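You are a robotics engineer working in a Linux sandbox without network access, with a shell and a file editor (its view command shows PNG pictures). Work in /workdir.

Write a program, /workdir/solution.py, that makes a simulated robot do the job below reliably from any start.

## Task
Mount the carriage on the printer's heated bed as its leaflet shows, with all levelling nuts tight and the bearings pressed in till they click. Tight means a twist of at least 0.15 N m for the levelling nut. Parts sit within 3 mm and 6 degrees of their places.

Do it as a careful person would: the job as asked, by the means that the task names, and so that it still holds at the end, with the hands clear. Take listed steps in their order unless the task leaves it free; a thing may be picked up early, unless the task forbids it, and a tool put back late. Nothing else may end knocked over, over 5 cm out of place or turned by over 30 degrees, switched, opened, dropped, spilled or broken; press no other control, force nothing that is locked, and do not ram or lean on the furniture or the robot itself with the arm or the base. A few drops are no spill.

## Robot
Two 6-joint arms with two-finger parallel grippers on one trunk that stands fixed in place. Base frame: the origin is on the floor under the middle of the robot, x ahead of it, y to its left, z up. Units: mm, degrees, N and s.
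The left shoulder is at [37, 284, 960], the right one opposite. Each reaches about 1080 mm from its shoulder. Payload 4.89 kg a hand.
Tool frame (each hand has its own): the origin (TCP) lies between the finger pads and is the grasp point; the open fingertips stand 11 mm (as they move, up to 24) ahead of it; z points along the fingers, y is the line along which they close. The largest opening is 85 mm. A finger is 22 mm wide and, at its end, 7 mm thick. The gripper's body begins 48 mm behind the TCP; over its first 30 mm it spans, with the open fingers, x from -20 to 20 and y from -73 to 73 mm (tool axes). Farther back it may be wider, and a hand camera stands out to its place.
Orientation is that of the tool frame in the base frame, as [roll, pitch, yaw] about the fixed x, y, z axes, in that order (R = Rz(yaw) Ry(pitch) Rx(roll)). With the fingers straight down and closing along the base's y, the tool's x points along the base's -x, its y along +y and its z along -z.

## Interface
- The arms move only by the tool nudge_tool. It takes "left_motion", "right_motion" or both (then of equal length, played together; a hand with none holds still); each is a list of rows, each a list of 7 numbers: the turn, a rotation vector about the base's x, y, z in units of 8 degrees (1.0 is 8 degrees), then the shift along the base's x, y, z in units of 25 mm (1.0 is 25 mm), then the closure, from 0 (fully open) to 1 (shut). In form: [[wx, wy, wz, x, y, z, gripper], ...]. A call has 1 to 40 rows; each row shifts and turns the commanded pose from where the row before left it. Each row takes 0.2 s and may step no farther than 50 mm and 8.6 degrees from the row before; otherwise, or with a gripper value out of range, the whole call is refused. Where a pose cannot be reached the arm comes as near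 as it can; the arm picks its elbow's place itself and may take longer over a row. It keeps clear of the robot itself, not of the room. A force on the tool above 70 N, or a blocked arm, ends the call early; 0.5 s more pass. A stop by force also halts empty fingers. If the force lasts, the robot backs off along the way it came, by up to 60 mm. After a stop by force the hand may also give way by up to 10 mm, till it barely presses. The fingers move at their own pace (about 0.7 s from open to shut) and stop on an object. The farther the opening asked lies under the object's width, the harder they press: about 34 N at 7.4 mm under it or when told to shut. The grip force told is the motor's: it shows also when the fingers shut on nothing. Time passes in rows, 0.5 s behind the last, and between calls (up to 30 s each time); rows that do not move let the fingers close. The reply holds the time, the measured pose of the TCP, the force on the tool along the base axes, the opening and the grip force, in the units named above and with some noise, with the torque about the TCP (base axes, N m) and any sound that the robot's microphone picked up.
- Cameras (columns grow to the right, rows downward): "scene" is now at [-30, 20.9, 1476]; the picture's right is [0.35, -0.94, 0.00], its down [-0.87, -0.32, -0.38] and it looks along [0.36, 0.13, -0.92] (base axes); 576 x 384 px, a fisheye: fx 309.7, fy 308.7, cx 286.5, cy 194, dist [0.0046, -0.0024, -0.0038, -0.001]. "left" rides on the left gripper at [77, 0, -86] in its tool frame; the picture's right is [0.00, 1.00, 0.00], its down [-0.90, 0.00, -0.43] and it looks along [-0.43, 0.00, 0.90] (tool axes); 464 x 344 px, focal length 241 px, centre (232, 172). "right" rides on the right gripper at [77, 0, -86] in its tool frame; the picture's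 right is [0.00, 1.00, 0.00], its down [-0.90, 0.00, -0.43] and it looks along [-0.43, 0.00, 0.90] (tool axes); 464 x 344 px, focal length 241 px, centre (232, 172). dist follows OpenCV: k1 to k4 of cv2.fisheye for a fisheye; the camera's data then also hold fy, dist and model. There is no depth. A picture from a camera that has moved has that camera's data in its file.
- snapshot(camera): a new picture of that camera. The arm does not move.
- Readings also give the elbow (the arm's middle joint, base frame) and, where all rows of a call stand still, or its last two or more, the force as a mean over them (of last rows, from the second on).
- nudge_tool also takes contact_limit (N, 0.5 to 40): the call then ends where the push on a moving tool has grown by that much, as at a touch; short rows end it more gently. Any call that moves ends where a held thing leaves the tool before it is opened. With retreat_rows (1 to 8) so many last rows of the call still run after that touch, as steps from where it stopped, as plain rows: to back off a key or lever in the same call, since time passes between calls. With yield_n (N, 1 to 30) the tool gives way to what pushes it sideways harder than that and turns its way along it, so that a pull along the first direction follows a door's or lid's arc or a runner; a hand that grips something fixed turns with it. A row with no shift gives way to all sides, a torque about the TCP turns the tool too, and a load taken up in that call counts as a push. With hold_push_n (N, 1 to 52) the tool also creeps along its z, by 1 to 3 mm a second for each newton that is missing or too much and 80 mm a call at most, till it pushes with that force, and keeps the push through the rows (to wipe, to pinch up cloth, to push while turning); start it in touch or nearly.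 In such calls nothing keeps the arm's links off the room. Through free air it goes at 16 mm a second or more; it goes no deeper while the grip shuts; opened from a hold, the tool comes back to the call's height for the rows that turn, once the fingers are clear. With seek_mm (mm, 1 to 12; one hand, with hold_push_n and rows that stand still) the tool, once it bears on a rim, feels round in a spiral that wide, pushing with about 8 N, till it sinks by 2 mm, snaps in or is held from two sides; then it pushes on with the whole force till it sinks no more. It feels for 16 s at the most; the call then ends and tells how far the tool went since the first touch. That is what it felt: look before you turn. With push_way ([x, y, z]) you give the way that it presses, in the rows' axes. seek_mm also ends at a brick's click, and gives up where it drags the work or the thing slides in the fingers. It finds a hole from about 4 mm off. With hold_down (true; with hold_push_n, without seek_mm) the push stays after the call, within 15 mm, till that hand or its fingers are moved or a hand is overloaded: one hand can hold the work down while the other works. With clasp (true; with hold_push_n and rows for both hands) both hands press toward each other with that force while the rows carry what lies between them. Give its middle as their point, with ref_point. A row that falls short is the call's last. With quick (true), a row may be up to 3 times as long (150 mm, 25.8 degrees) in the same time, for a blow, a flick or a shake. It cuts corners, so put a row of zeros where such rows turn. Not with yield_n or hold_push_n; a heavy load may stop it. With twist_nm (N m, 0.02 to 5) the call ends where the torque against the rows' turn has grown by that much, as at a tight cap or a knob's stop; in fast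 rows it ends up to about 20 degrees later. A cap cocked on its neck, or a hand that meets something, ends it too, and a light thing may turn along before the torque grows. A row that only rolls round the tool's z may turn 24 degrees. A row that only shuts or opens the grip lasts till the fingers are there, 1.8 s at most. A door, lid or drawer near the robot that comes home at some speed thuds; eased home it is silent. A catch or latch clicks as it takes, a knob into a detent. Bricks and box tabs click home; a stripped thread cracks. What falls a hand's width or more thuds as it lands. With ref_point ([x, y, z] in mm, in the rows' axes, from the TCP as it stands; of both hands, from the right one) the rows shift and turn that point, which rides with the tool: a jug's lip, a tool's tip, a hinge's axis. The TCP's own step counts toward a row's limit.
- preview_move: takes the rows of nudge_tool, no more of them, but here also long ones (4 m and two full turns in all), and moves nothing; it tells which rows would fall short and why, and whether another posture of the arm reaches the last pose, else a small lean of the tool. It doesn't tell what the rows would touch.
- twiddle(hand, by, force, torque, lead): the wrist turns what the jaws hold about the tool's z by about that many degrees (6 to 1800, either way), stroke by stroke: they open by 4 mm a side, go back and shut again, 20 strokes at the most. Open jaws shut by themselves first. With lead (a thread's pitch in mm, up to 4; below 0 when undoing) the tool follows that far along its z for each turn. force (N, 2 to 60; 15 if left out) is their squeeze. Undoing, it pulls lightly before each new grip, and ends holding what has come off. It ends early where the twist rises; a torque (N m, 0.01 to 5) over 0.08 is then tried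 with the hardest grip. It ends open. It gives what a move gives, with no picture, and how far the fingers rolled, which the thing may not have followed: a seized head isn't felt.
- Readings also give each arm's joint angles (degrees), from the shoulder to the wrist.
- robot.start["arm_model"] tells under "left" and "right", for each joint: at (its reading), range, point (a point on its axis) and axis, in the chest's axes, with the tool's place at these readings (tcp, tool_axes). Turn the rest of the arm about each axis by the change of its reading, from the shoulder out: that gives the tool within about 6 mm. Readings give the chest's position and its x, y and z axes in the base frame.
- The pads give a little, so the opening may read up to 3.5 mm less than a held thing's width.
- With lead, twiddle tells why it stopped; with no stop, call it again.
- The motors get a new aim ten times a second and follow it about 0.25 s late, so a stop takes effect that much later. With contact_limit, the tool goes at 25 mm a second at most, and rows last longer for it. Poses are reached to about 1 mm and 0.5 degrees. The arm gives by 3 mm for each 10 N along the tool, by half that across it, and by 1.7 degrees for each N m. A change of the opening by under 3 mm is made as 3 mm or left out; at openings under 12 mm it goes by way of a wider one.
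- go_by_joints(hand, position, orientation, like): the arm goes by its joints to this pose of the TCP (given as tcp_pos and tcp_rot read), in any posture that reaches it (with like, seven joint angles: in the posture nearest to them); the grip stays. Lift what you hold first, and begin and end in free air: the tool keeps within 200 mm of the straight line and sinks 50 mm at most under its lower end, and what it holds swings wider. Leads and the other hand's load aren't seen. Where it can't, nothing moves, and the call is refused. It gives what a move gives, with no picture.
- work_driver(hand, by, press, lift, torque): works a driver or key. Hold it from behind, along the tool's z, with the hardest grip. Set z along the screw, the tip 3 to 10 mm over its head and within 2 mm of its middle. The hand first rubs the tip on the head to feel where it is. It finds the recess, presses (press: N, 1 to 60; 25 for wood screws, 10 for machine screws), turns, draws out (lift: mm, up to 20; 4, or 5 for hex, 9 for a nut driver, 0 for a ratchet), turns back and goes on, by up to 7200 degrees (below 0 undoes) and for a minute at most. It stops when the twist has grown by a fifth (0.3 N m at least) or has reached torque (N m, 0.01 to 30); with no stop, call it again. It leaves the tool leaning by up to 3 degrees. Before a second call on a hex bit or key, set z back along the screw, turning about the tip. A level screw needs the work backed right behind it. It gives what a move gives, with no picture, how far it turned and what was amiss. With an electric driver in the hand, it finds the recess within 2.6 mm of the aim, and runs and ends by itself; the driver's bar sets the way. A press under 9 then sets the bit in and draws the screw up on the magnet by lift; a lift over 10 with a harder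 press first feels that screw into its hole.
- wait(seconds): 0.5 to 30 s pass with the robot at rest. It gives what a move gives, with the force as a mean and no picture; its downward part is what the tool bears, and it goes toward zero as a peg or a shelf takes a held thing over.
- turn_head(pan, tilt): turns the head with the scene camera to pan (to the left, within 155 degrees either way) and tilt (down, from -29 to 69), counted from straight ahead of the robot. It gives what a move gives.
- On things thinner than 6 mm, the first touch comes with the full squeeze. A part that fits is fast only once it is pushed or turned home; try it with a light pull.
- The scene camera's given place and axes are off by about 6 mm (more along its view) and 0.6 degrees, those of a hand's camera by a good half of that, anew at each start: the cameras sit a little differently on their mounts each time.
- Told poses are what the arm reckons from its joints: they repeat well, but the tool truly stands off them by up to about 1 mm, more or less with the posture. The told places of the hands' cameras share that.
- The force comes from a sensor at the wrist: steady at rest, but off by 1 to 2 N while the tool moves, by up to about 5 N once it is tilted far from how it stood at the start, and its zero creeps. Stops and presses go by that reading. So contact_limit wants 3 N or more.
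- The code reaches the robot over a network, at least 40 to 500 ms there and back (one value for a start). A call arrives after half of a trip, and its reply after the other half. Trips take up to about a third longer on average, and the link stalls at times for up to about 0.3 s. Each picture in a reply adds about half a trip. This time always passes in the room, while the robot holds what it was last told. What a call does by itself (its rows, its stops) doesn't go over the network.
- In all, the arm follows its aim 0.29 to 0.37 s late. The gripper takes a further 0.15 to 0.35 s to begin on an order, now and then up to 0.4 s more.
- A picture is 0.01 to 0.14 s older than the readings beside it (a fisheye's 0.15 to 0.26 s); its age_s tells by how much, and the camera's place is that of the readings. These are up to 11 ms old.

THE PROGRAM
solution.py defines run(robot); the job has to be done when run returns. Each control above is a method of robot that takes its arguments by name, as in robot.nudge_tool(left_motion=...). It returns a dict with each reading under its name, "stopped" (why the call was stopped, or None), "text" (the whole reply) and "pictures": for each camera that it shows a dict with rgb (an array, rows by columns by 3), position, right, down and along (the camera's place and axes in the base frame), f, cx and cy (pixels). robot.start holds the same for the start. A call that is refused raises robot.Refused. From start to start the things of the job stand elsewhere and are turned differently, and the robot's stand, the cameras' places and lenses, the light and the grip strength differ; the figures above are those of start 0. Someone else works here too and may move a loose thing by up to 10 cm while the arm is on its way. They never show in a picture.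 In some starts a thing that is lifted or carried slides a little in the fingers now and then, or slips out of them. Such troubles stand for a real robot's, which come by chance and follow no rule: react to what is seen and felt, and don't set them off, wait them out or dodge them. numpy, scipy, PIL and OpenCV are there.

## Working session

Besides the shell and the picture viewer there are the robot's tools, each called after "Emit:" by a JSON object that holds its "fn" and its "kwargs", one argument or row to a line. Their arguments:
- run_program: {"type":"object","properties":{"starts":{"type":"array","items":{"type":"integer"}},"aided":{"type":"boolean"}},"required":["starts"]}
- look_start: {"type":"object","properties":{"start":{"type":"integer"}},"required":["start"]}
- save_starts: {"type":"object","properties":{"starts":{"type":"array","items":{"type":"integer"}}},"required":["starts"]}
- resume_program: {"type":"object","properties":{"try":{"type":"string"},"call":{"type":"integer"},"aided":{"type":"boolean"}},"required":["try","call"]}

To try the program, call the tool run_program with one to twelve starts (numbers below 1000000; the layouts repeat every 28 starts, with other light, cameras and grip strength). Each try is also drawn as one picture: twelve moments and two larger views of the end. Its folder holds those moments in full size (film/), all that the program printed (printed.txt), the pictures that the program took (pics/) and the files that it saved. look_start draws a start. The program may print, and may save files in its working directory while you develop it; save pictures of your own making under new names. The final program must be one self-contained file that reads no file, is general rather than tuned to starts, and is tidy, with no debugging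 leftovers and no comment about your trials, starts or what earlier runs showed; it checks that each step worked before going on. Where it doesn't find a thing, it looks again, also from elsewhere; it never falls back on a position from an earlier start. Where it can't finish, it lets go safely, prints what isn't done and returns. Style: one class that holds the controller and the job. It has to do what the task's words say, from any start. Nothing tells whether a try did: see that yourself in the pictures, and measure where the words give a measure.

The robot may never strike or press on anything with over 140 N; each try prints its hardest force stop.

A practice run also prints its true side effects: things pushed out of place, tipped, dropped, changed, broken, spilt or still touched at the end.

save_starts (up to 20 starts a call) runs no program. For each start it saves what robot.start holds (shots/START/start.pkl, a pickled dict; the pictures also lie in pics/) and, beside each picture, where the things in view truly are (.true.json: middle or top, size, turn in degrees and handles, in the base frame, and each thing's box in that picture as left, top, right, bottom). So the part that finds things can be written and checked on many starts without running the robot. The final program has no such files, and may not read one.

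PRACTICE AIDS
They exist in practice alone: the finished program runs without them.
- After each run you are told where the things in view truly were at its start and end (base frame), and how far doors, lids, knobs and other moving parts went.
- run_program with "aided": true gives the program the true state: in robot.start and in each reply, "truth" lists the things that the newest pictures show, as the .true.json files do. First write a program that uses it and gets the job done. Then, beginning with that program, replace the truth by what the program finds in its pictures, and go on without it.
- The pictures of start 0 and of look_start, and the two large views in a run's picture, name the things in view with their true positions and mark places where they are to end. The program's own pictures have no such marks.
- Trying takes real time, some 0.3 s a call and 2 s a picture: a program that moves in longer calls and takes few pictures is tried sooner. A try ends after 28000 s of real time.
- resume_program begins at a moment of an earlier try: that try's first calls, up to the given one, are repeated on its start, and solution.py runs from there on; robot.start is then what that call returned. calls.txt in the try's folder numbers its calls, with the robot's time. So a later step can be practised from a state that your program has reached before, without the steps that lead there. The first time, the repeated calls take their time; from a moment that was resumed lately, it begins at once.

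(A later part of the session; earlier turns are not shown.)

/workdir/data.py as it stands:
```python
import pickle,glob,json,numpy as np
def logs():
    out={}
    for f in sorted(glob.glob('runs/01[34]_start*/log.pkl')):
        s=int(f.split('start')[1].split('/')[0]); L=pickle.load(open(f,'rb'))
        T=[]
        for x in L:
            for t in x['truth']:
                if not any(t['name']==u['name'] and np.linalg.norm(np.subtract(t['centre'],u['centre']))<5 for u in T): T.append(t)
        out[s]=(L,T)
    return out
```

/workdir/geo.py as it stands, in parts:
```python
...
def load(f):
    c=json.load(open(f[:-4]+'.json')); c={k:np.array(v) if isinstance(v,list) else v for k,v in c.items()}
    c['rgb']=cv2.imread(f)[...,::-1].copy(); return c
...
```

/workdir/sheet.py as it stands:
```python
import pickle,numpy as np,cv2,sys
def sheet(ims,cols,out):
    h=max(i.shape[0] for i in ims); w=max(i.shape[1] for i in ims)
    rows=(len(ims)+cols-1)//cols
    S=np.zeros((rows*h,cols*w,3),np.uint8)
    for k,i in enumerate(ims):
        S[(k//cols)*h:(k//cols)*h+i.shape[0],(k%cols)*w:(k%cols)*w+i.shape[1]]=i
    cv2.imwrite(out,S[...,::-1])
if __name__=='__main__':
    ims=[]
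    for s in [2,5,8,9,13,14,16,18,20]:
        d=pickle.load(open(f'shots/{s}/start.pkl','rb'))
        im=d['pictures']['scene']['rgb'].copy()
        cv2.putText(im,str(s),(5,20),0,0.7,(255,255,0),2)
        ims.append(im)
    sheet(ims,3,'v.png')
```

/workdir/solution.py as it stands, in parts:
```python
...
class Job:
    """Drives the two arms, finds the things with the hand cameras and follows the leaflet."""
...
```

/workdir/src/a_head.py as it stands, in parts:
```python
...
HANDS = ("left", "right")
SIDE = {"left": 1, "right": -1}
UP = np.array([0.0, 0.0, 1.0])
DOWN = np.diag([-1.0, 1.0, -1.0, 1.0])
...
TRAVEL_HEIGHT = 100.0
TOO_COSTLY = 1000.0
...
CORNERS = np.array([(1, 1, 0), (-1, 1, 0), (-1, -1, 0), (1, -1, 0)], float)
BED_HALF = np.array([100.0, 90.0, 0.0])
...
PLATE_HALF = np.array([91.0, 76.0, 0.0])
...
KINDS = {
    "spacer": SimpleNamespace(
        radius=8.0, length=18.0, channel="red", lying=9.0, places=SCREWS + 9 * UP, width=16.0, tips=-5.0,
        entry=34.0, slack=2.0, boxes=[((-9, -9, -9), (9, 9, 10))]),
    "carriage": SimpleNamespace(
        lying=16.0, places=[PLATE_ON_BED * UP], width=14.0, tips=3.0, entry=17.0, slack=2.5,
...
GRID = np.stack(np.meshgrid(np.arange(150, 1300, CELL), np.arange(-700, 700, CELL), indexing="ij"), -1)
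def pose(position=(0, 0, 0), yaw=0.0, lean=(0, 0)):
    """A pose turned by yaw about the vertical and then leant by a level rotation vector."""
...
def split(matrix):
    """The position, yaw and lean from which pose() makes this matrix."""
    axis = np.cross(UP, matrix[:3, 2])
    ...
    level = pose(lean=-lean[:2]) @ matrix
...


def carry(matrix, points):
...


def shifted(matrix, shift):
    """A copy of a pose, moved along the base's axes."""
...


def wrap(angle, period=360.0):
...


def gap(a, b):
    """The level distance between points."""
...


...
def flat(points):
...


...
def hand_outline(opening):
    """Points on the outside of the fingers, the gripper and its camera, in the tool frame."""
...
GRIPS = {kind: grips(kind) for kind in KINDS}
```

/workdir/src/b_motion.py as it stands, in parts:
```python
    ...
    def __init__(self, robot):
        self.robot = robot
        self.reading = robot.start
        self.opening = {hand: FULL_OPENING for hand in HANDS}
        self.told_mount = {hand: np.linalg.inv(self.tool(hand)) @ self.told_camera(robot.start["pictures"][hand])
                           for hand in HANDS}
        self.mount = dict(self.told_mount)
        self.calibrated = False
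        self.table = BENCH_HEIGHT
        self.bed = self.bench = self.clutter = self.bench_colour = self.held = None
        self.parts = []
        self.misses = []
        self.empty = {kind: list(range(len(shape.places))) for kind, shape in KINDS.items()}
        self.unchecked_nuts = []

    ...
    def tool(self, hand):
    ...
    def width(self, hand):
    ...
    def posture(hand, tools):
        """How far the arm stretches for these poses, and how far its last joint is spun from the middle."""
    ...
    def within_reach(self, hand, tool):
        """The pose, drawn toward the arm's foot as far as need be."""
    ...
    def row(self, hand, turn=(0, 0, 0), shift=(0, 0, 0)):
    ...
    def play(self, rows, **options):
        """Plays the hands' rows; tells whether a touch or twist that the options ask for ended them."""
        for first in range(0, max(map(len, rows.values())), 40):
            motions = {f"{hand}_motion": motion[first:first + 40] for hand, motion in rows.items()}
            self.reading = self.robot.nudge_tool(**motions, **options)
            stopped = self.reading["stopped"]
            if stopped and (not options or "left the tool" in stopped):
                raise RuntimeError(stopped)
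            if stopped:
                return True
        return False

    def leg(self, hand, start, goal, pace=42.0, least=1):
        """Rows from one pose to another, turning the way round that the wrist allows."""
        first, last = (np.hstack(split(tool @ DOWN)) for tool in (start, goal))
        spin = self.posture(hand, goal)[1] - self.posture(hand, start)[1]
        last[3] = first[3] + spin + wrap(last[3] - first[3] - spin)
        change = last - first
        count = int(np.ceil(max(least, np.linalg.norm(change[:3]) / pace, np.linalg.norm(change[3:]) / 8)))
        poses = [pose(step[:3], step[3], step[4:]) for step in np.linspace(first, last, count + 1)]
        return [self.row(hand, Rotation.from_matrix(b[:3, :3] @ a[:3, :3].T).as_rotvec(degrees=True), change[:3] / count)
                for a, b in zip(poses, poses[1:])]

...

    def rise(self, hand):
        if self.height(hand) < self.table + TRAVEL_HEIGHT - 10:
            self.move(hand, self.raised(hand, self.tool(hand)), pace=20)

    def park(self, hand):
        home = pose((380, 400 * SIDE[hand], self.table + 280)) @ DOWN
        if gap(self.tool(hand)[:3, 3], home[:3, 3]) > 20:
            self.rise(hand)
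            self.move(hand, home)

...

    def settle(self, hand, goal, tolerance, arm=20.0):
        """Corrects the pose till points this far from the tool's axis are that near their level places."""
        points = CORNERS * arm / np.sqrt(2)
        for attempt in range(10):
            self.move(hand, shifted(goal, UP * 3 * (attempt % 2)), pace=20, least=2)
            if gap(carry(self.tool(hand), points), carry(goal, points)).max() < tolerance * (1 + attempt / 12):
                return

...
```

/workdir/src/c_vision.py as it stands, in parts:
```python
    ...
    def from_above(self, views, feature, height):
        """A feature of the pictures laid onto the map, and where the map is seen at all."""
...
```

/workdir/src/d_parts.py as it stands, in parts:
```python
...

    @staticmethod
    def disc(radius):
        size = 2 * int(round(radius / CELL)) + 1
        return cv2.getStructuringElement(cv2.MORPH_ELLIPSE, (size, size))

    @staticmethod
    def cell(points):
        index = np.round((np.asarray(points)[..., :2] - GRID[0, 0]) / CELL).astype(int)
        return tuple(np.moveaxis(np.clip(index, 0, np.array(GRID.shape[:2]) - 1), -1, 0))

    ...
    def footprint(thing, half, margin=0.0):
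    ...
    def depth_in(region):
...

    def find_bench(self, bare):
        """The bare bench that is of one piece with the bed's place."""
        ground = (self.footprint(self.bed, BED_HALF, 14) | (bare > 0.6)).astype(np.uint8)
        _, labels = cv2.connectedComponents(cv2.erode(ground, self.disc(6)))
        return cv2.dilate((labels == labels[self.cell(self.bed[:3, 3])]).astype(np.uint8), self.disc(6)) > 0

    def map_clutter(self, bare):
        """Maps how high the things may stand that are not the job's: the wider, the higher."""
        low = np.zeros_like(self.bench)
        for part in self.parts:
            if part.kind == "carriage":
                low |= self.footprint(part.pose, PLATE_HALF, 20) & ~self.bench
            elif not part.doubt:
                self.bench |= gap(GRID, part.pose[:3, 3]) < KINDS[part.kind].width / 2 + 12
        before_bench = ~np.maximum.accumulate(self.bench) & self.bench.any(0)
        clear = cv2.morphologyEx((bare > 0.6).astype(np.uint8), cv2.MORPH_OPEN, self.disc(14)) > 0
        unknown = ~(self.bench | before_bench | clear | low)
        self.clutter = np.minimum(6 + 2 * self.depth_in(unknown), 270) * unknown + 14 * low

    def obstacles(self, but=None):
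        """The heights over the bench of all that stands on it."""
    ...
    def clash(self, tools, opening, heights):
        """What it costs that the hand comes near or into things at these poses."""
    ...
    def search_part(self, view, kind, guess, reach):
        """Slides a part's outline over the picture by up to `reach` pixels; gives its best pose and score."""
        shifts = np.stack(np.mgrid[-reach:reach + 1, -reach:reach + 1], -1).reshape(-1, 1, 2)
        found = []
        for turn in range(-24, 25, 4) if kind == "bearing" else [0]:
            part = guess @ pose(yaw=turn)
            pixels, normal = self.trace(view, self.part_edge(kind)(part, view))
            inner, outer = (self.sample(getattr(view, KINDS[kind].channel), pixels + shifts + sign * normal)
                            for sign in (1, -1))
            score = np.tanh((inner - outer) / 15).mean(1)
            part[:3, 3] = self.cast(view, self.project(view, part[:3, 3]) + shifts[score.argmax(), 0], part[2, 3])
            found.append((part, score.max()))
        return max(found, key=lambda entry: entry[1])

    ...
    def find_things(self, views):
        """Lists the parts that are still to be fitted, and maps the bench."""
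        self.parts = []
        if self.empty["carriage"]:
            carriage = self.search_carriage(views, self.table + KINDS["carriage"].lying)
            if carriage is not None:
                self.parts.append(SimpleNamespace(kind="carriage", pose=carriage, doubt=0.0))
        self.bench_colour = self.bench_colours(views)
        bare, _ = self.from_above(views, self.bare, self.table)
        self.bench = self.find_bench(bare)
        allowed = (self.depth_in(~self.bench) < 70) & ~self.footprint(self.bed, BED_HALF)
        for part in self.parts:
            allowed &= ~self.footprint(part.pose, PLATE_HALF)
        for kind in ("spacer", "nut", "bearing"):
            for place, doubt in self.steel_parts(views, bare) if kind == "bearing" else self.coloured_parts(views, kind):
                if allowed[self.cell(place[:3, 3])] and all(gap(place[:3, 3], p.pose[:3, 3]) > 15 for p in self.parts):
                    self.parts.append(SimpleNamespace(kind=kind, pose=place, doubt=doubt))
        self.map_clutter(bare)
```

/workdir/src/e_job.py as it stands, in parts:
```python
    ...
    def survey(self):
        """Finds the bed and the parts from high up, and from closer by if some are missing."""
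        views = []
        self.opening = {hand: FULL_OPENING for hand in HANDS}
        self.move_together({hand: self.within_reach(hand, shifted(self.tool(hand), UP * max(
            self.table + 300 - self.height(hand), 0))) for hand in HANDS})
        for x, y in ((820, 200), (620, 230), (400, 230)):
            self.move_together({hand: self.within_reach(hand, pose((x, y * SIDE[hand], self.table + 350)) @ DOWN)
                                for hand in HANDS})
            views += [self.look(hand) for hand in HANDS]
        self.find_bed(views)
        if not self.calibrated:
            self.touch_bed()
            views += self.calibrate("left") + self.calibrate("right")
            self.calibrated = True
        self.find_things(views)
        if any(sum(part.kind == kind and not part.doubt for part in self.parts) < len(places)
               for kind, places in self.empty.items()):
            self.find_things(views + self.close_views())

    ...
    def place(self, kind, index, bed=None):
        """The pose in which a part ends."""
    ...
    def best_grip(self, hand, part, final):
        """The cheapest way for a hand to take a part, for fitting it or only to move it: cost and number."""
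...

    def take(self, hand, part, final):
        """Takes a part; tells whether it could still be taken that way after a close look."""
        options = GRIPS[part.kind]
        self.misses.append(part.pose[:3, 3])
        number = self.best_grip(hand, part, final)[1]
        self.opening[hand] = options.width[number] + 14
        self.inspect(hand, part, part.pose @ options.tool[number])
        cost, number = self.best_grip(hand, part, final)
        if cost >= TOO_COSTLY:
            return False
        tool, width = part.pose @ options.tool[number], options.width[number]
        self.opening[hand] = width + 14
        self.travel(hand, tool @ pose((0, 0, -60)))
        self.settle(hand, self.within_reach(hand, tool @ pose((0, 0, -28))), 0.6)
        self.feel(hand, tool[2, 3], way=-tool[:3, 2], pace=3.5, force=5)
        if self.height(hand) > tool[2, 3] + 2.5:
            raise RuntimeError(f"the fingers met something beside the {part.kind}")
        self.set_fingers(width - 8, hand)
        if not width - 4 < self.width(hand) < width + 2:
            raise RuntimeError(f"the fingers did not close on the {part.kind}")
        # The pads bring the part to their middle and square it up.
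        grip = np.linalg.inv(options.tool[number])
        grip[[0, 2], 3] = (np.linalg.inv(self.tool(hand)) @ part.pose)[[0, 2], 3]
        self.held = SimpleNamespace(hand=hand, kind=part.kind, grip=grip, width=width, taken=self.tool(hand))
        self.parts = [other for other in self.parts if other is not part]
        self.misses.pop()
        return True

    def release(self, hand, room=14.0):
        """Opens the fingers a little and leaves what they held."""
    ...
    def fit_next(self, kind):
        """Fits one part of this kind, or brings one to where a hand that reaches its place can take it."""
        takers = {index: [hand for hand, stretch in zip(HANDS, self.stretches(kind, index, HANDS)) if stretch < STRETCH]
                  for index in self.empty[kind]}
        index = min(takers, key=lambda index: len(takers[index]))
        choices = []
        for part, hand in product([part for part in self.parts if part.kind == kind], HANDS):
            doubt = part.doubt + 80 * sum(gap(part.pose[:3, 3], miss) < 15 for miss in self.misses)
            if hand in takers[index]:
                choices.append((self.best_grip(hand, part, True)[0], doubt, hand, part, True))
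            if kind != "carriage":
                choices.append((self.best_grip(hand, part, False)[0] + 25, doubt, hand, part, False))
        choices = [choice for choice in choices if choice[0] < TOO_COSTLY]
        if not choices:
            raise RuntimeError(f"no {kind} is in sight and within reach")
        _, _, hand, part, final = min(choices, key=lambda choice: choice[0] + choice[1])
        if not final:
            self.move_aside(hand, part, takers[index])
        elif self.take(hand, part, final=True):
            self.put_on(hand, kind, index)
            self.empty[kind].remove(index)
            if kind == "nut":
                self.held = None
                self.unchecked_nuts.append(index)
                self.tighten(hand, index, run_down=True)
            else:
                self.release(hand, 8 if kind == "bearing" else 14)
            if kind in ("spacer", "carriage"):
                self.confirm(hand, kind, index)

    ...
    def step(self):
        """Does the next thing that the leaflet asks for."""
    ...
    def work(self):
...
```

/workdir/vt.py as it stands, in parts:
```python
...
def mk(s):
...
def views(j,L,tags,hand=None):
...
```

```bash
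                print(f"Looking again: {trouble}")
                troubles, sure = troubles + 1, False
        try:
            self.let_go()
            for hand in HANDS:
                self.park(hand)
        except (RuntimeError, self.robot.Refused) as trouble:
            print(f"The hands could not be taken away: {trouble}")
        print("Not done: " + ", ".join(self.undone()) if self.undone() else "The carriage is mounted.")


def run(robot):
    Job(robot).work()
E
cat > build.py <<'E'
import sys
s=open('src/a_head.py').read()+'class Job:\n'+''.join(open(f'src/{n}.py').read().rstrip('\n')+'\n\n' for n in('b_motion','c_vision','d_parts','e_job'))
s=s.rstrip('\n')+'\n'
if __name__=='__main__':
    if len(sys.argv)>1: s+='\n\n'+open(sys.argv[1]).read()
    open('solution.py','w').write(s); print(len(s.split('\n')),'lines')
E
sed -i 's/^SEAL_RADIUS = 6.3$//' src/a_head.py; sed -i "s/^src=open.*/from build import s as src/; /^if os.path.exists/d" vt.py; python3 build.py; python3 -c "
from vt import *
g=GRIPS['bearing']
for i in (0,3,7,11,14): print(g.tool[i][:3,3],g.tool[i][:3,2],g.tool[i][:3,0],'corners',carry(g.tool[i],[(11,0,fingertip(24)),(-11,0,fingertip(24))]).ravel(),'mid',np.linalg.inv(g.tool[i])[:3,3])
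for k in KINDS: print(k,GRIPS[k].tool[7][:3,3])
print(Job.posture('right',pose((655.9,-170.7,795.4),38.2-180)@DOWN))
"
```

```text
1202 lines
[-5.44  0.   21.19] [ 0.57  0.   -0.82] [-0.82  0.   -0.57] corners [-0.53  0.   -5.   17.49  0.    7.62] mid [ 7.7   0.   20.47]
[-3.17  0.   21.57] [ 0.34  0.   -0.94] [-0.94  0.   -0.34] corners [-5.2   0.   -5.   15.47  0.    2.52] mid [ 4.4   0.   21.35]
[ 0.    0.   21.77] [ 0.  0. -1.] [-1.  0.  0.] corners [-11.    0.   -2.5  11.    0.   -2.5] mid [-0.    0.   21.77]
[ 3.17  0.   21.57] [-0.34  0.   -0.94] [-0.94  0.    0.34] corners [-15.47   0.     2.52   5.2    0.    -5.  ] mid [-4.4   0.   21.35]
[ 5.44  0.   21.19] [-0.57  0.   -0.82] [-0.82  0.    0.57] corners [-17.49   0.     7.62   0.53   0.    -5.  ] mid [-7.7   0.   20.47]
spacer [ 0.    0.   19.59]
carriage [ 0.    0.   27.63]
nut [ 0.    0.   18.96]
bearing [ 0.    0.   21.77]
(np.float64(537.4970312287028), np.float64(-152.52961849693276))
```

```bash
cd /workdir && wc -l src/*.py; grep -n "^def \|^[A-Z_]* =" src/a_head.py | head -60; grep -n "    def " src/c_vision.py
```

```text
  180 src/a_head.py
  141 src/b_motion.py
  234 src/c_vision.py
  163 src/d_parts.py
  482 src/e_job.py
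 1200 total
10:HANDS = ("left", "right")
11:SIDE = {"left": 1, "right": -1}
12:UP = np.array([0.0, 0.0, 1.0])
13:DOWN = np.diag([-1.0, 1.0, -1.0, 1.0])
14:FULL_OPENING = 85.0
15:STRETCH = 808.0
16:SPIN = 166.0
17:BENCH_HEIGHT = 740.0
18:TRAVEL_HEIGHT = 100.0
19:TOO_COSTLY = 1000.0
22:CORNERS = np.array([(1, 1, 0), (-1, 1, 0), (-1, -1, 0), (1, -1, 0)], float)
23:BED_HALF = np.array([100.0, 90.0, 0.0])
24:BED_THICKNESS = 5.0
25:BED_RIM = 1.6
26:SCREWS = CORNERS * (80, 65, 0)
27:CLIPS = CORNERS * (27, 32, 0)
28:PLATE_HALF = np.array([91.0, 76.0, 0.0])
29:PLATE_ON_BED = 22.0
30:SEAL_RADIUS = 5.8
31:TIGHT = 0.18
32:TIGHT_AIM = 0.23
38:KINDS = {
55:CELL = 2.0
56:GRID = np.stack(np.meshgrid(np.arange(150, 1300, CELL), np.arange(-700, 700, CELL), indexing="ij"), -1)
59:def pose(position=(0, 0, 0), yaw=0.0, lean=(0, 0)):
68:def split(matrix):
76:def carry(matrix, points):
80:def shifted(matrix, shift):
87:def wrap(angle, period=360.0):
91:def gap(a, b):
96:def box(low, high):
100:def polygon_edge(corners, step=5.0):
110:def circle_edge(centre, radius, count=16):
115:def cylinder_edge(centre, axis, radius, length, eye, arc=12, side=6):
133:def flat(points):
137:BED_EDGE = polygon_edge((CORNERS * BED_HALF)[::-1])
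138:HALF_PLATE = [(69, -44), (69, -76), (91, -76), (91, 76), (69, 76), (69, 44)]
139:PLATE_EDGE = np.concatenate(
145:def fingertip(opening):
150:def hand_outline(opening):
159:def grips(kind):
178:GRIPS = {kind: grips(kind) for kind in KINDS}
3:    def look(self, hand):
8:    def make_view(self, hand, picture, tool, opening):
26:    def told_camera(picture):
32:    def camera(self, view):
35:    def project(self, view, points):
39:    def cast(self, view, pixel, height):
45:    def hide(self, view, points):
49:    def without(self, view, things):
58:    def sample(image, pixels, outside=0.0):
63:    def from_above(self, views, feature, height):
77:    def trace(self, view, samples):
83:    def find_edges(self, view, samples, channel, reach, masked):
98:    def fit(self, views, outline, spread, channel="grey", reaches=(8, 4, 2, 2), masked=True):
109:            def miss(values):
124:    def fit_pose(self, views, edge, guess, spread, **options):
129:        def moved(numbers):
138:    def bed_edge(self, bed, view, rim=BED_RIM):
144:    def plate_edge(carriage, view):
147:    def part_edge(self, kind):
151:        def edge(part, view):
166:    def match(layers, size):
184:    def contrast(inside, outside):
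188:    def shade(view):
194:    def search_bed(self, views):
203:    def search_carriage(self, views, height):
204:        def green(view):
207:        def plate(x, y):
211:        def clips(x, y):
220:    def fit_camera(self, hand, views):
224:        def outline(numbers, view):
```

```bash
cd /workdir && cat > mock.py <<'E'
from vt import *
import copy,traceback
D=logs(); M_=pickle.load(open('cal.pkl','rb'))
N={'linear bearing':'bearing','levelling nut':'nut','silicone spacer':'spacer','bed carriage':'carriage'}
class Rob:
    Refused=ValueError
    def __init__(s,T):
        s.T=T; s.p={h:pose((400,300*SIDE[h],1020))@DOWN for h in HANDS}; s.w={h:85. for h in HANDS}; s.t=0; s.worst={}; s.job=None
        s.start=s.rd(); s.start['pictures']={}
        for h in HANDS:
            c=s.p[h]@M; s.start['pictures'][h]=dict(position=c[:3,3],right=c[:3,0],down=c[:3,1],along=c[:3,2])
    def rd(s):
        r=dict(stopped=None,text='snap',time=s.t)
        for h in HANDS:
            r[h+'_tcp_pos']=list(s.p[h][:3,3]); r[h+'_tcp_rot']=list(Rotation.from_matrix(s.p[h][:3,:3]).as_euler('xyz',degrees=True))
            r[h+'_grip_width']=s.w[h]+(7 if s.w[h]<17 or s.w[h]==26 or abs(s.w[h]-26)<.1 else 0); r[h+'_wrist_torque']=[0,0,0]
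        return r
    def note(s,k,v): s.worst[k]=max(s.worst.get(k,-1e9),round(float(v),1))
    def nudge_tool(s,**k):
        for h in HANDS:
            rows=k.get(h+'_motion',[]); assert len(rows)<=40
            for r in rows:
                r=np.array(r); assert np.linalg.norm(r[3:6])<=2.0 and (np.linalg.norm(r[:3])*8<=8.6 or (not r[[0,1,3,4,5]].any() and abs(r[2])<=3)),r
                s.p[h]=s.p[h].copy(); s.p[h][:3,:3]=Rotation.from_rotvec(r[:3]*8,degrees=True).as_matrix()@s.p[h][:3,:3]; s.p[h][:3,3]+=25*r[3:6]; s.w[h]=85*(1-r[6])
                st,sp=Job.posture(h,s.p[h]); s.note('stretch',st); s.note('spin',abs(sp))
                P=carry(s.p[h],hand_outline(s.w[h]))
                if s.job.held and s.job.held.kind=='carriage' and s.job.held.hand==h: P=np.r_[P,carry(s.p[h]@s.job.held.grip,CORNERS*PLATE_HALF-4*UP)]
                s.note('table',740-P[:,2].min())
                for t in s.T:
                    if 'leaflet' in t['name']:
                        yaw=t['yaw']; L=(P-t['centre'])@pose(yaw=yaw)[:3,:3]
                        ax=0 if t['size'][0]<t['size'][1] else 1
                        sg=np.sign(np.array(t['centre'])@pose(yaw=yaw)[:3,ax]); d=L[:,ax]*sg+t['size'][ax]/2-(P[:,2]-740)*0.5
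                        s.note('leaflet',np.minimum.reduce([d,t['size'][1-ax]/2-abs(L[:,1-ax]),1005-P[:,2]]).max())
        s.t+=0.9+0.2*max(len(k.get(h+'_motion',[])) for h in HANDS)
        return s.rd()
    def wait(s,seconds): s.t+=.9; return s.rd()
class Mock(Job):
    def look(s,h): s.robot.t+=1.5
    def survey(s):
        if s.calibrated: raise KeyError('resurvey')
        s.calibrated=True; s.mount,s.bed,_=copy.deepcopy(M_[s.s]); s.find_things(views(s,D[s.s][0],['A','B','cal']))
        if any(sum(part.kind == kind and not part.doubt for part in s.parts) < len(places) for kind, places in s.empty.items()):
            s.log.append('CLOSE'); s.find_things(views(s,D[s.s][0],['A','B','cal','fine']))
        for p in s.parts:
            t=min((t for t in s.robot.T if N.get(t['name'])==p.kind),key=lambda t:gap(t['centre'],p.pose[:3,3])); e=gap(t['centre'],p.pose[:3,3])
            ey=wrap(split(p.pose)[1]-t['yaw']-90,180)*(p.kind=='bearing')
            if e>7 or p.doubt or abs(ey)>18: s.log.append('[%s e%.0f y%.0f d%.0f]'%(p.kind[0],e,ey,p.doubt))
    def search_part(s,*a): return None
    def inspect(s,h,part,tool):
        p=part.pose
        try: Job.inspect(s,h,part,tool)
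        except (TypeError,AttributeError): pass
        part.pose=p
    def locate_bed(s,v): pass
    def locate_carriage(s,v,g,sp): return g
    def without(s,v,t): return v
    def check_hold(s,v): pass
    def confirm(s,*a): pass
    def tighten(s,h,i,run_down): s.robot.t+=70 if run_down else 6; s.release(h)
    def take(s,h,part,final):
        c,n=s.best_grip(h,part,final); t=part.pose@GRIPS[part.kind].tool[n]
        s.log.append('%s%s%s'%(h[0].upper(),part.kind[0],'' if final else '~%d'%round(np.linalg.norm(split(t@DOWN)[2])))+('(%.0f)'%c if c>15 else ''))
        return Job.take(s,h,part,final)
    def set_down(s,t):
        Job.set_down(s,t); p=s.parts.pop(); p.pose[2,3]+=3; s.log.append('room%.0f'%s.depth_in(s.bench&(s.obstacles()==0))[s.cell(p.pose[:3,3])]); s.parts.append(p)
    def pull_bed(s,sh): s.log.append('PULL%d,%d'%tuple(sh[:2])); Job.pull_bed(s,sh)
for s in ([int(a) for a in sys.argv[1:]] or D):
    r=Rob(D[s][1]); j=Mock(r); r.job=j; j.s=s; j.log=[]; t0=time.time()
    try: j.work()
    except Exception: traceback.print_exc(limit=-2)
    print(s%28,' '.join(j.log),r.worst,'t%.0f cpu%.0f'%(r.t,time.time()-t0),flush=True)
E
python3 mock.py 2>&1 | grep -v "^The carriage is mounted"
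```

```text
13 [b e2 y42 d0] [b e409 y-48 d95] [b e132 y30 d145] Rs Ls Rs Rs Lc Rn Ln Rn Rn Lb Rb Rb(30) Rb~5(43) room45 Rb {'stretch': 807.8, 'spin': 111.3, 'table': 0.5, 'leaflet': -63.9} t797 cpu25
14 CLOSE [b e1 y33 d0] [b e7 y22 d0] [b e4 y21 d70] [b e158 y33 d140] Ls Rs Rs Rs Rc Rn Rn Rn(58) Rn~35(59) room46 Rn Lb Rb Lb Lb~30(81) room45 Lb {'stretch': 816.6, 'spin': 168.8, 'table': 0.8, 'leaflet': 1.8} t819 cpu30
16 [b e3 y29 d0] [b e2 y-21 d0] [b e3 y-23 d0] Rs~0 room46 Ls~0 room46 Rs~0 room39 Lb~0 room46 PULL-116,-32 Ls Rs Ls Ls Lc Ln Rn Rn Rn~25(18) room45 Rn Lb Rb Rb~25(20) room45 Rb Rb~30(37) room45 Rb {'stretch': 811.7, 'spin': 144.3, 'table': 0.5, 'leaflet': -19.3} t1007 cpu29
20 CLOSE [b e3 y40 d0] [b e4 y-13 d11] Rs~0 room46 Rn~0 room46 PULL-48,12 Rs Ls Ls Ls Lc Rn Rn~0 room46 Ln Rn~10 room52 Rn Rn(34) Rb Rb Rb~5 room48 Rb Rb~35(330) room46 Rb {'stretch': 807.7, 'spin': 113.8, 'table': 0.8, 'leaflet': -70.7} t946 cpu32
0 [b e4 y-26 d0] [b e373 y-50 d50] [b e345 y-50 d58] [b e126 y70 d121] [b e35 y41 d151] [b e296 y-26 d175] PULL-12,-8 Rs Ls Ls Rs(51) Lc Rn Rn~0 room48 Ln Rn Rn(50) Lb Rb~0 room48 Rb Rb~0 room48 Lb Rb~15(27) room46 Rb {'stretch': 806.9, 'spin': 155.8, 'table': 0.5, 'leaflet': -17.2} t916 cpu35
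1 [b e2 y41 d0] Rs Rs Rs Rs~15 room50 Rs Lc Rn Rn Rn(29) Rn(41) Lb Rb(25) Rb~10 room50 Rb Lb~10 room51 Lb {'stretch': 807.9, 'spin': 158.9, 'table': 0.8, 'leaflet': -37.4} t846 cpu21
5 [b e8 y6 d0] Rs Rs Ls Ls Rc Rn Rn Rn Rn(53) Rb Rb~15(18) room47 Lb Rb~30(24) room46 Rb Rb~30(65) room46 Rb {'stretch': 806.6, 'spin': 168.7, 'table': 0.8, 'leaflet': -10.2} t843 cpu23
8 [b e10 y6 d0] [b e152 y43 d138] [b e166 y31 d182] Ls Ls Rs Ls Rc Ln Rn Rn Rn~10 room49 Rn Rb Lb Lb Rb(29) {'stretch': 806.4, 'spin': 157.9, 'table': -0.3, 'leaflet': 13.7} t794 cpu27
9 [b e3 y-24 d0] Rs Ls Ls Rs~15 room46 Rs Lc Rn Rn~0 room45 Ln Rn Rn~10 room46 Rn Rb Rb(21) Rb~10 room49 Rb Rb(61) {'stretch': 807.9, 'spin': 114.3, 'table': 0.8, 'leaflet': -28.0} t861 cpu23
18 Ls~0 room35 Ln~0 room35 PULL-76,28 Rs Ls Ls Ls Lc Rn Ln Rn Rn(16) Lb Rb Rb~15(23) room46 Rb Rb~15(27) room45 Rb {'stretch': 807.0, 'spin': 131.5, 'table': 0.5, 'leaflet': -13.2} t906 cpu26
19 [b e8 y-11 d0] [b e264 y81 d37] [b e149 y39 d145] [b e88 y37 d176] Rs Ls Ls Ls Lc Rn Ln~5 room46 Ln Rn Rn Rb Rb Rb Rb~25(28) room46 Rb {'stretch': 807.0, 'spin': 159.2, 'table': 0.5, 'leaflet': -14.5} t804 cpu28
22 Rs Rs Rs Ls~20(17) room46 Ls Lc Rn Rn Rn Rn~15(24) room47 Rn Rb Rb Rb Rb(30) {'stretch': 807.5, 'spin': 147.0, 'table': -0.3, 'leaflet': -8.4} t803 cpu21
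23 [b e127 y-38 d162] [b e132 y10 d175] [b e369 y5 d177] Ls Ls Ls Ls Lc Ln Rn Rn Rn~15 room47 Rn Rb Rb Rb Rb {'stretch': 807.3, 'spin': 157.6, 'table': -0.3, 'leaflet': -13.9} t779 cpu31
25 [b e7 y-10 d0] [b e4 y-34 d0] [b e128 y-22 d0] [b e172 y86 d39] [b e407 y86 d154] Ls Ls Ls Ls Rc Rn Ln Rn(31) Rn~10 room48 Rn Rb Rb(25) Rb~25(33) room45 Rb Rb~30(38) room48 Rb {'stretch': 807.1, 'spin': 159.0, 'table': 0.5, 'leaflet': -33.4} t834 cpu34
26 [b e4 y-47 d0] [b e4 y28 d0] [b e7 y2 d0] [b e233 y-81 d118] Ln~0 room42 PULL-56,24 Rs Ls Rs Rs~20 room48 Rs Lc Rn Rn~0 room45 Ln Rn Rn(31) Rb Rb~15 room46 Rb Rb(43) Rb~20(59) room46 Rb {'stretch': 807.2, 'spin': 121.2, 'table': 0.8, 'leaflet': -50.3} t917 cpu27
27 [b e2 y35 d0] [b e388 y-46 d151] Ls Ls Ls Ls Lc Ln Ln Rn~10 room48 Ln Rn~5(43) room48 Ln Lb Lb Lb~10 room41 Lb Rb(44) {'stretch': 807.7, 'spin': 160.0, 'table': 0.5, 'leaflet': -15.6} t846 cpu23
```

```bash
cd /workdir && python3 - <<'E'
s=open('src/d_parts.py').read()
s=s.replace('''        self.clutter = np.minimum(6 + 2 * self.depth_in(unknown), 270) * unknown + 14 * low
''','''        depth = self.depth_in(unknown)
        tall = unknown & (self.depth_in(depth < 55) < 85)
        self.clutter = np.maximum(np.minimum(6 + 2 * depth, 270) * tall, 8 * unknown + 14 * low)
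''').replace("the wider, the higher.","narrow ones count as flat.")
s=s.replace('for turn in range(-24, 25, 4) if','for turn in range(-90, 90, 6) if')
open('src/d_parts.py','w').write(s)
E
cat > t12.py <<'E'
from vt import *
from sheet import sheet
import copy
D=logs(); M_=pickle.load(open('cal.pkl','rb')); ims=[]
for s in (28,29,33,36,42,48,53,54):
    L,T=D[s]; j=mk(s); j.mount,j.bed,_=copy.deepcopy(M_[s]); j.empty={k:[0] for k in KINDS}
    vs=views(j,L,['A','B','cal']); j.find_things(vs)
    m=np.dstack([j.from_above(vs,lambda v:v.rgb[...,k],740.)[0] for k in range(3)]).astype(np.uint8)
    H=j.obstacles()
    for lev,col in ((4,(0,255,0)),(25,(255,255,0)),(60,(255,128,0)),(120,(255,0,0))):
        cs,_=cv2.findContours((H>lev).astype(np.uint8),cv2.RETR_LIST,cv2.CHAIN_APPROX_NONE); cv2.drawContours(m,cs,-1,col,1)
    for t in T:
        if 'leaflet' in t['name']:
            q=carry(pose(t['centre'],t['yaw']),CORNERS*t['size']/2); cv2.polylines(m,[np.array(j.cell(q))[::-1].T.copy()],True,(255,0,255),1)
    ims.append(m[60:520,130:600][::-1,::-1].copy())
sheet(ims,4,'v.png')
E
python3 t12.py
```

```text
(no output)
```

View /workdir/v.png

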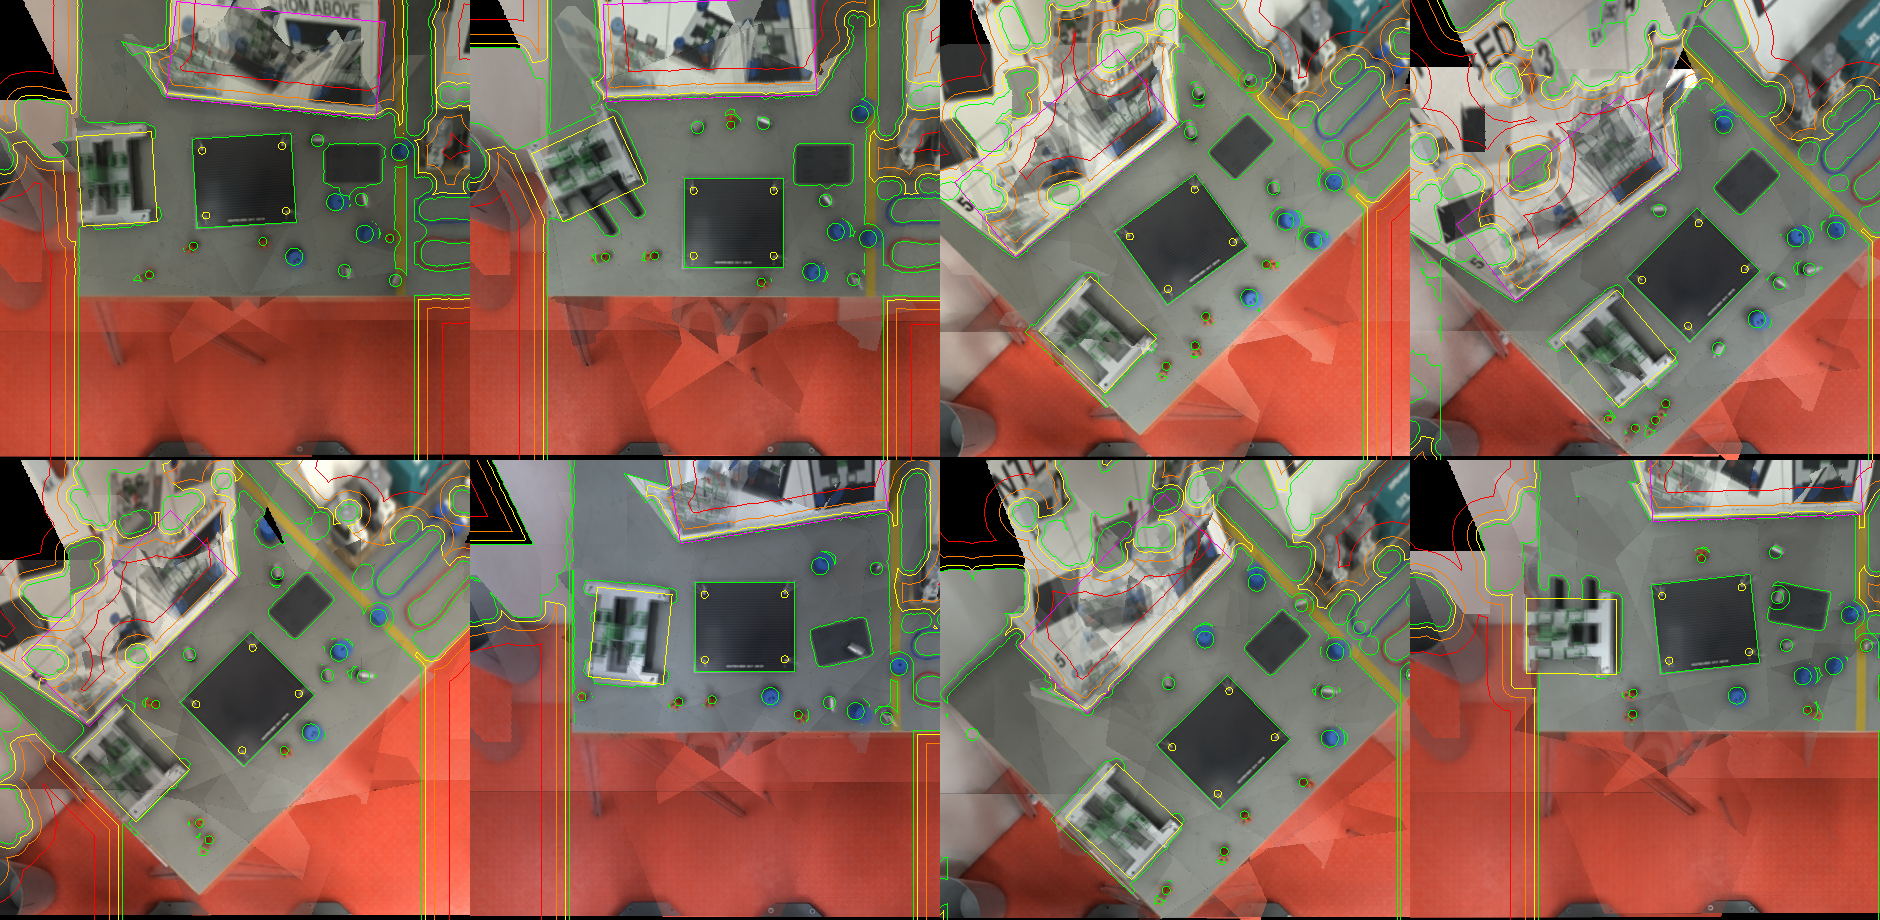

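```bash
cd /workdir && python3 - <<'E'
s=open('src/d_parts.py').read()
s=s.replace('''    def find_bench(self, bare):
        """The bare bench that is of one piece with the bed's place."""
        ground = (self.footprint(self.bed, BED_HALF, 14) | (bare > 0.6)).astype(np.uint8)
''','''    @staticmethod
    def tape(view):
        red, green, blue = cv2.split(view.rgb)
        return (green > 1.6 * blue + 5) & (red > green) & (red < 1.45 * green)

    def round_the_bed(self, region):
        """What of a region is of one piece with the bed's place."""
        ground = (self.footprint(self.bed, BED_HALF, 14) | region).astype(np.uint8)
''')
s=s.replace("def map_clutter(self, bare):","def map_clutter(self, level):")
s=s.replace('''        before_bench = ~np.maximum.accumulate(self.bench) & self.bench.any(0)
        clear = cv2.morphologyEx((bare > 0.6).astype(np.uint8), cv2.MORPH_OPEN, self.disc(14)) > 0
        unknown = ~(self.bench | before_bench | clear | low)
''','''        before_bench = ~np.maximum.accumulate(level) & level.any(0)
        unknown = ~(self.bench | level | before_bench | low)
''')
s=s.replace("self.bench = self.find_bench(bare)","self.bench = self.round_the_bed(bare > 0.6)")
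s=s.replace('''        self.map_clutter(bare)
''','''        tape = self.depth_in(self.from_above(views, self.tape, self.table)[0] < 0.5) < 9
        self.map_clutter(self.round_the_bed((bare > 0.6) | tape))
''')
s=s.replace("self.bench = self.clutter","self.bench = self.clutter")
open('src/d_parts.py','w').write(s)
s=open('src/b_motion.py').read()
a=s.index("    def leg("); b=s.index("    def rise(")
s=s[:a]+'''    def path(self, hand, start, goal, pace=42.0, least=1):
        """Poses, a row apart, from one pose to another, turning the way round that the wrist allows."""
        first, last = (np.hstack(split(tool @ DOWN)) for tool in (start, goal))
        spin = self.posture(hand, goal)[1] - self.posture(hand, start)[1]
        last[3] = first[3] + spin + wrap(last[3] - first[3] - spin)
        change = last - first
        count = int(np.ceil(max(least, np.linalg.norm(change[:3]) / pace, np.linalg.norm(change[3:]) / 8)))
        return np.array([pose(step[:3], step[3], step[4:]) @ DOWN for step in np.linspace(first, last, count + 1)])

    def rows(self, hand, poses):
        return [self.row(hand, Rotation.from_matrix(b[:3, :3] @ a[:3, :3].T).as_rotvec(degrees=True), (b - a)[:3, 3])
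                for a, b in zip(poses, poses[1:])]

    def move(self, hand, goal, **options):
        self.play({hand: self.rows(hand, self.path(hand, self.tool(hand), goal, **options))})

    def move_together(self, goals, pace=42.0):
        count = max(len(self.path(hand, self.tool(hand), goal, pace)) - 1 for hand, goal in goals.items())
        self.play({hand: self.rows(hand, self.path(hand, self.tool(hand), goal, np.inf, count))
                   for hand, goal in goals.items()})

    def raised(self, hand, tool, height=TRAVEL_HEIGHT):
        return self.within_reach(hand, shifted(tool, UP * max(self.table + height - tool[2, 3], 0)))

'''+s[b:]
a=s.index("    def park("); b=s.index("    def settle(")
s=s[:a]+'''    def cross(self, hand, goal):
        """Goes to a pose at the travelling height or above, by the lowest way that passes all tall things."""
        self.rise(hand)
        start, ways = self.tool(hand), []
        for height in (0, 140, 180, 230):
            stops = [start, self.raised(hand, start, height), self.raised(hand, goal, height), goal]
            legs = [self.path(hand, a, b)[1:] for a, b in zip(stops, stops[1:]) if not np.allclose(a, b)]
            poses = np.concatenate([[start], *legs])
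            ways.append((self.clash(poses, self.opening[hand], self.clutter).max() + height / 100, poses))
        self.play({hand: self.rows(hand, min(ways, key=lambda way: way[0])[1])})
        if np.linalg.norm(self.tool(hand)[:3, 3] - goal[:3, 3]) > 8:
            raise RuntimeError(f"the {hand} hand fell short of its goal")

    def park(self, hand):
        home = pose((380, 400 * SIDE[hand], self.table + 300)) @ DOWN
        if gap(self.tool(hand)[:3, 3], home[:3, 3]) > 20:
            self.cross(hand, home)

    def travel(self, hand, goal):
        """Goes to over the goal, with the other hand out of the way."""
        self.park(HANDS[hand == "left"])
        self.cross(hand, self.raised(hand, goal))

'''+s[b:]
s=s.replace('''        self.bed = self.bench = self.clutter = self.bench_colour = self.held = None
''','''        self.bed = self.bench = self.bench_colour = self.held = None
        self.clutter = np.zeros(GRID.shape[:2])
''')
s=s.replace("for first in range(0, max(map(len, rows.values())), 40):","for first in range(0, min(map(len, rows.values())), 40):")
open('src/b_motion.py','w').write(s)
s=open('src/e_job.py').read()
s=s.replace('''        self.move_together({hand: self.within_reach(hand, shifted(self.tool(hand), UP * max(
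            self.table + 300 - self.height(hand), 0))) for hand in HANDS})
''','''        self.move_together({hand: self.raised(hand, self.tool(hand), 310) for hand in HANDS})
''')
s=s.replace('''        number = self.best_grip(hand, part, final)[1]
        self.opening[hand] = options.width[number] + 14
        self.inspect(hand, part, part.pose @ options.tool[number])
        cost, number = self.best_grip(hand, part, final)
        if cost >= TOO_COSTLY:
            return False
''','''        number = self.best_grip(hand, part, final)[1]
        for _ in range(2):
            guess = part.pose
            self.opening[hand] = options.width[number] + 14
            self.inspect(hand, part, guess @ options.tool[number])
            cost, number = self.best_grip(hand, part, final)
            if cost >= (60 if final and part.kind != "carriage" else TOO_COSTLY):
                self.misses.pop()
                return False
            if gap(guess[:3, 3], part.pose[:3, 3]) < 15 and abs(guess[:3, 0] @ part.pose[:3, 0]) > 0.9:
                break
''')
s=s.replace('''            if hand in takers[index]:
                choices.append((self.best_grip(hand, part, True)[0], doubt, hand, part, True))
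            if kind != "carriage":
                choices.append((self.best_grip(hand, part, False)[0] + 25, doubt, hand, part, False))
        choices = [choice for choice in choices if choice[0] < TOO_COSTLY]
''','''            for final in [True] * (hand in takers[index]) + [False] * (kind != "carriage"):
                cost = self.best_grip(hand, part, final)[0]
                if self.may_take(part, final, cost):
                    choices.append((cost + 25 * (not final) + doubt, hand, part, final))
''').replace("_, _, hand, part, final = min(choices, key=lambda choice: choice[0] + choice[1])","_, hand, part, final = min(choices, key=lambda choice: choice[0])")
s=s.replace('''            if cost >= (60 if final and part.kind != "carriage" else TOO_COSTLY):
''','''            if not self.may_take(part, final, cost):
''').replace('''    def take(self''','''    @staticmethod
    def may_take(part, final, cost):
        """A small part in a tight place is first moved into the open, by whichever grip fits there."""
        return cost < (40 if final and part.kind != "carriage" else TOO_COSTLY)

    def take(self''')
open('src/e_job.py','w').write(s)
E
sed -i "s/s.note('leaflet',np.minimum.reduce(\(.*\)).max())/lv=np.minimum.reduce(\1).max(); s.note('leaflet',lv); lv>-3 and s.job.log.append('!%.0f@%s'%(lv,sys._getframe(2).f_code.co_name))/" mock.py
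(python3 mock.py 41 42 44 48 28 29 33 36 > m1.txt 2>&1 &); python3 mock.py 37 46 47 50 51 53 54 55 >m2.txt 2>&1; sleep 5; cat m1.txt m2.txt | grep -v "^The carriage is mounted" | sed 's/\[[^]]*\] //g'
```

```text
13 Rs Ls Rs Rs Lc Rn Ln Rn Rn Lb Rb Rb Rb(17) {'stretch': 807.3, 'spin': 111.3, 'table': -3.8, 'leaflet': -65.6} t768 cpu25
14 CLOSE Ls Rs Rs Rs Rc Rn Rn Rn Rn~35(20) room46 Rn Rb Lb Lb Lb~30(30) !2@cross room45 Lb {'stretch': 817.2, 'spin': 157.2, 'table': 0.8, 'leaflet': 1.8} t809 cpu32
16 Rs~0 room46 Ls~0 room46 Rs~0 room39 Lb~0 room46 PULL-116,-32 Ls Rs Ls Ls Lc Ln Rn Rn Rn~20 room45 Rn Lb Rb Rb Rb~25(20) room45 Rb {'stretch': 811.7, 'spin': 129.8, 'table': 0.5, 'leaflet': -25.0} t975 cpu31
20 CLOSE Rs~0 room46 Rn~0 room46 PULL-48,12 Rs Ls Ls Ls Lc Rn Rn~0 room46 Ln Rn Rn~10 room52 Rn Rb Rb Rb~10 room48 Rb Rb(26) {'stretch': 807.7, 'spin': 113.8, 'table': 0.8, 'leaflet': -77.5} t915 cpu36
0 PULL-12,-8 Rs Ls Ls Rs Lc Rn Rn~0 room48 Ln Rn Rn Lb Rb Rb Rb(17) {'stretch': 807.1, 'spin': 155.8, 'table': -0.8, 'leaflet': -21.9} t822 cpu34
1 Rs Ls Ls Rs~15 room50 Rs Lc Rn Rn Rn Rn Lb Rb Rb~10 room50 Rb Lb~10 room51 Lb {'stretch': 807.9, 'spin': 158.9, 'table': 0.8, 'leaflet': -36.2} t846 cpu25
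5 Rs Rs Ls Ls Rc Rn Rn Rn Rn Rb Rb~15(18) room47 Lb Rb~30(20) room46 Rb Rb~30(56) room46 Rb {'stretch': 806.6, 'spin': 136.3, 'table': 0.8, 'leaflet': -10.2} t840 cpu25
9 Rs Ls Ls Rs~15 room46 Rs Lc Rn Rn~0 room45 Ln Rn Rn~5 room46 Rn Rb Rb Rb Rb~10 room49 Rb {'stretch': 807.9, 'spin': 114.3, 'table': 0.8, 'leaflet': -35.9} t864 cpu25
18 Ls~0 room35 Ln~0 room35 PULL-76,28 Rs Ls Ls Rs Lc Rn Ln Rn Rn Lb Rb Rb Rb~15(19) room46 Rb {'stretch': 807.6, 'spin': 131.5, 'table': 0.5, 'leaflet': -8.7} t891 cpu28
19 Rs Ls Ls Ls Lc Rn Ln Rn Ln~5 room46 Rn Rb Rb Rb Rb~10(16) room46 Rb {'stretch': 807.0, 'spin': 159.2, 'table': 0.8, 'leaflet': -21.2} t814 cpu30
22 Rs Rs Rs Rs~10 room46 Rs Lc Rn Rn Rn Rn~20(15) room47 Rn Rb Rb Rb Rb {'stretch': 807.5, 'spin': 147.0, 'table': -0.4, 'leaflet': -14.7} t794 cpu24
23 Ls Ls Ls Ls Lc Ln Rn Rn Rn~15 room47 Rn Rb Rb Rb Rb {'stretch': 807.3, 'spin': 157.6, 'table': -0.3, 'leaflet': -15.6} t786 cpu33
25 Ls Ls Ls Ls Rc Rn Ln Rn Rn~5 room48 Rn Rb Rb Rb Rb(16) {'stretch': 806.7, 'spin': 159.0, 'table': -0.3, 'leaflet': -36.1} t782 cpu33
26 Ln~0 room42 PULL-56,24 Rs Ls Rs Rs~20 room48 Rs Lc Rn Rn~0 room45 Ln Rn Rn Rb Rb Rb(17) Rb~15 room46 Rb {'stretch': 807.3, 'spin': 121.2, 'table': 0.8, 'leaflet': -50.3} t895 cpu28
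27 Ls Ls Ls Ls Lc Ln Ln Rn~10 room48 Ln Rn~5 room48 Ln Lb Lb Rb Lb~10 room41 Lb {'stretch': 807.3, 'spin': 139.9, 'table': 0.5, 'leaflet': -15.6} t849 cpu24
```

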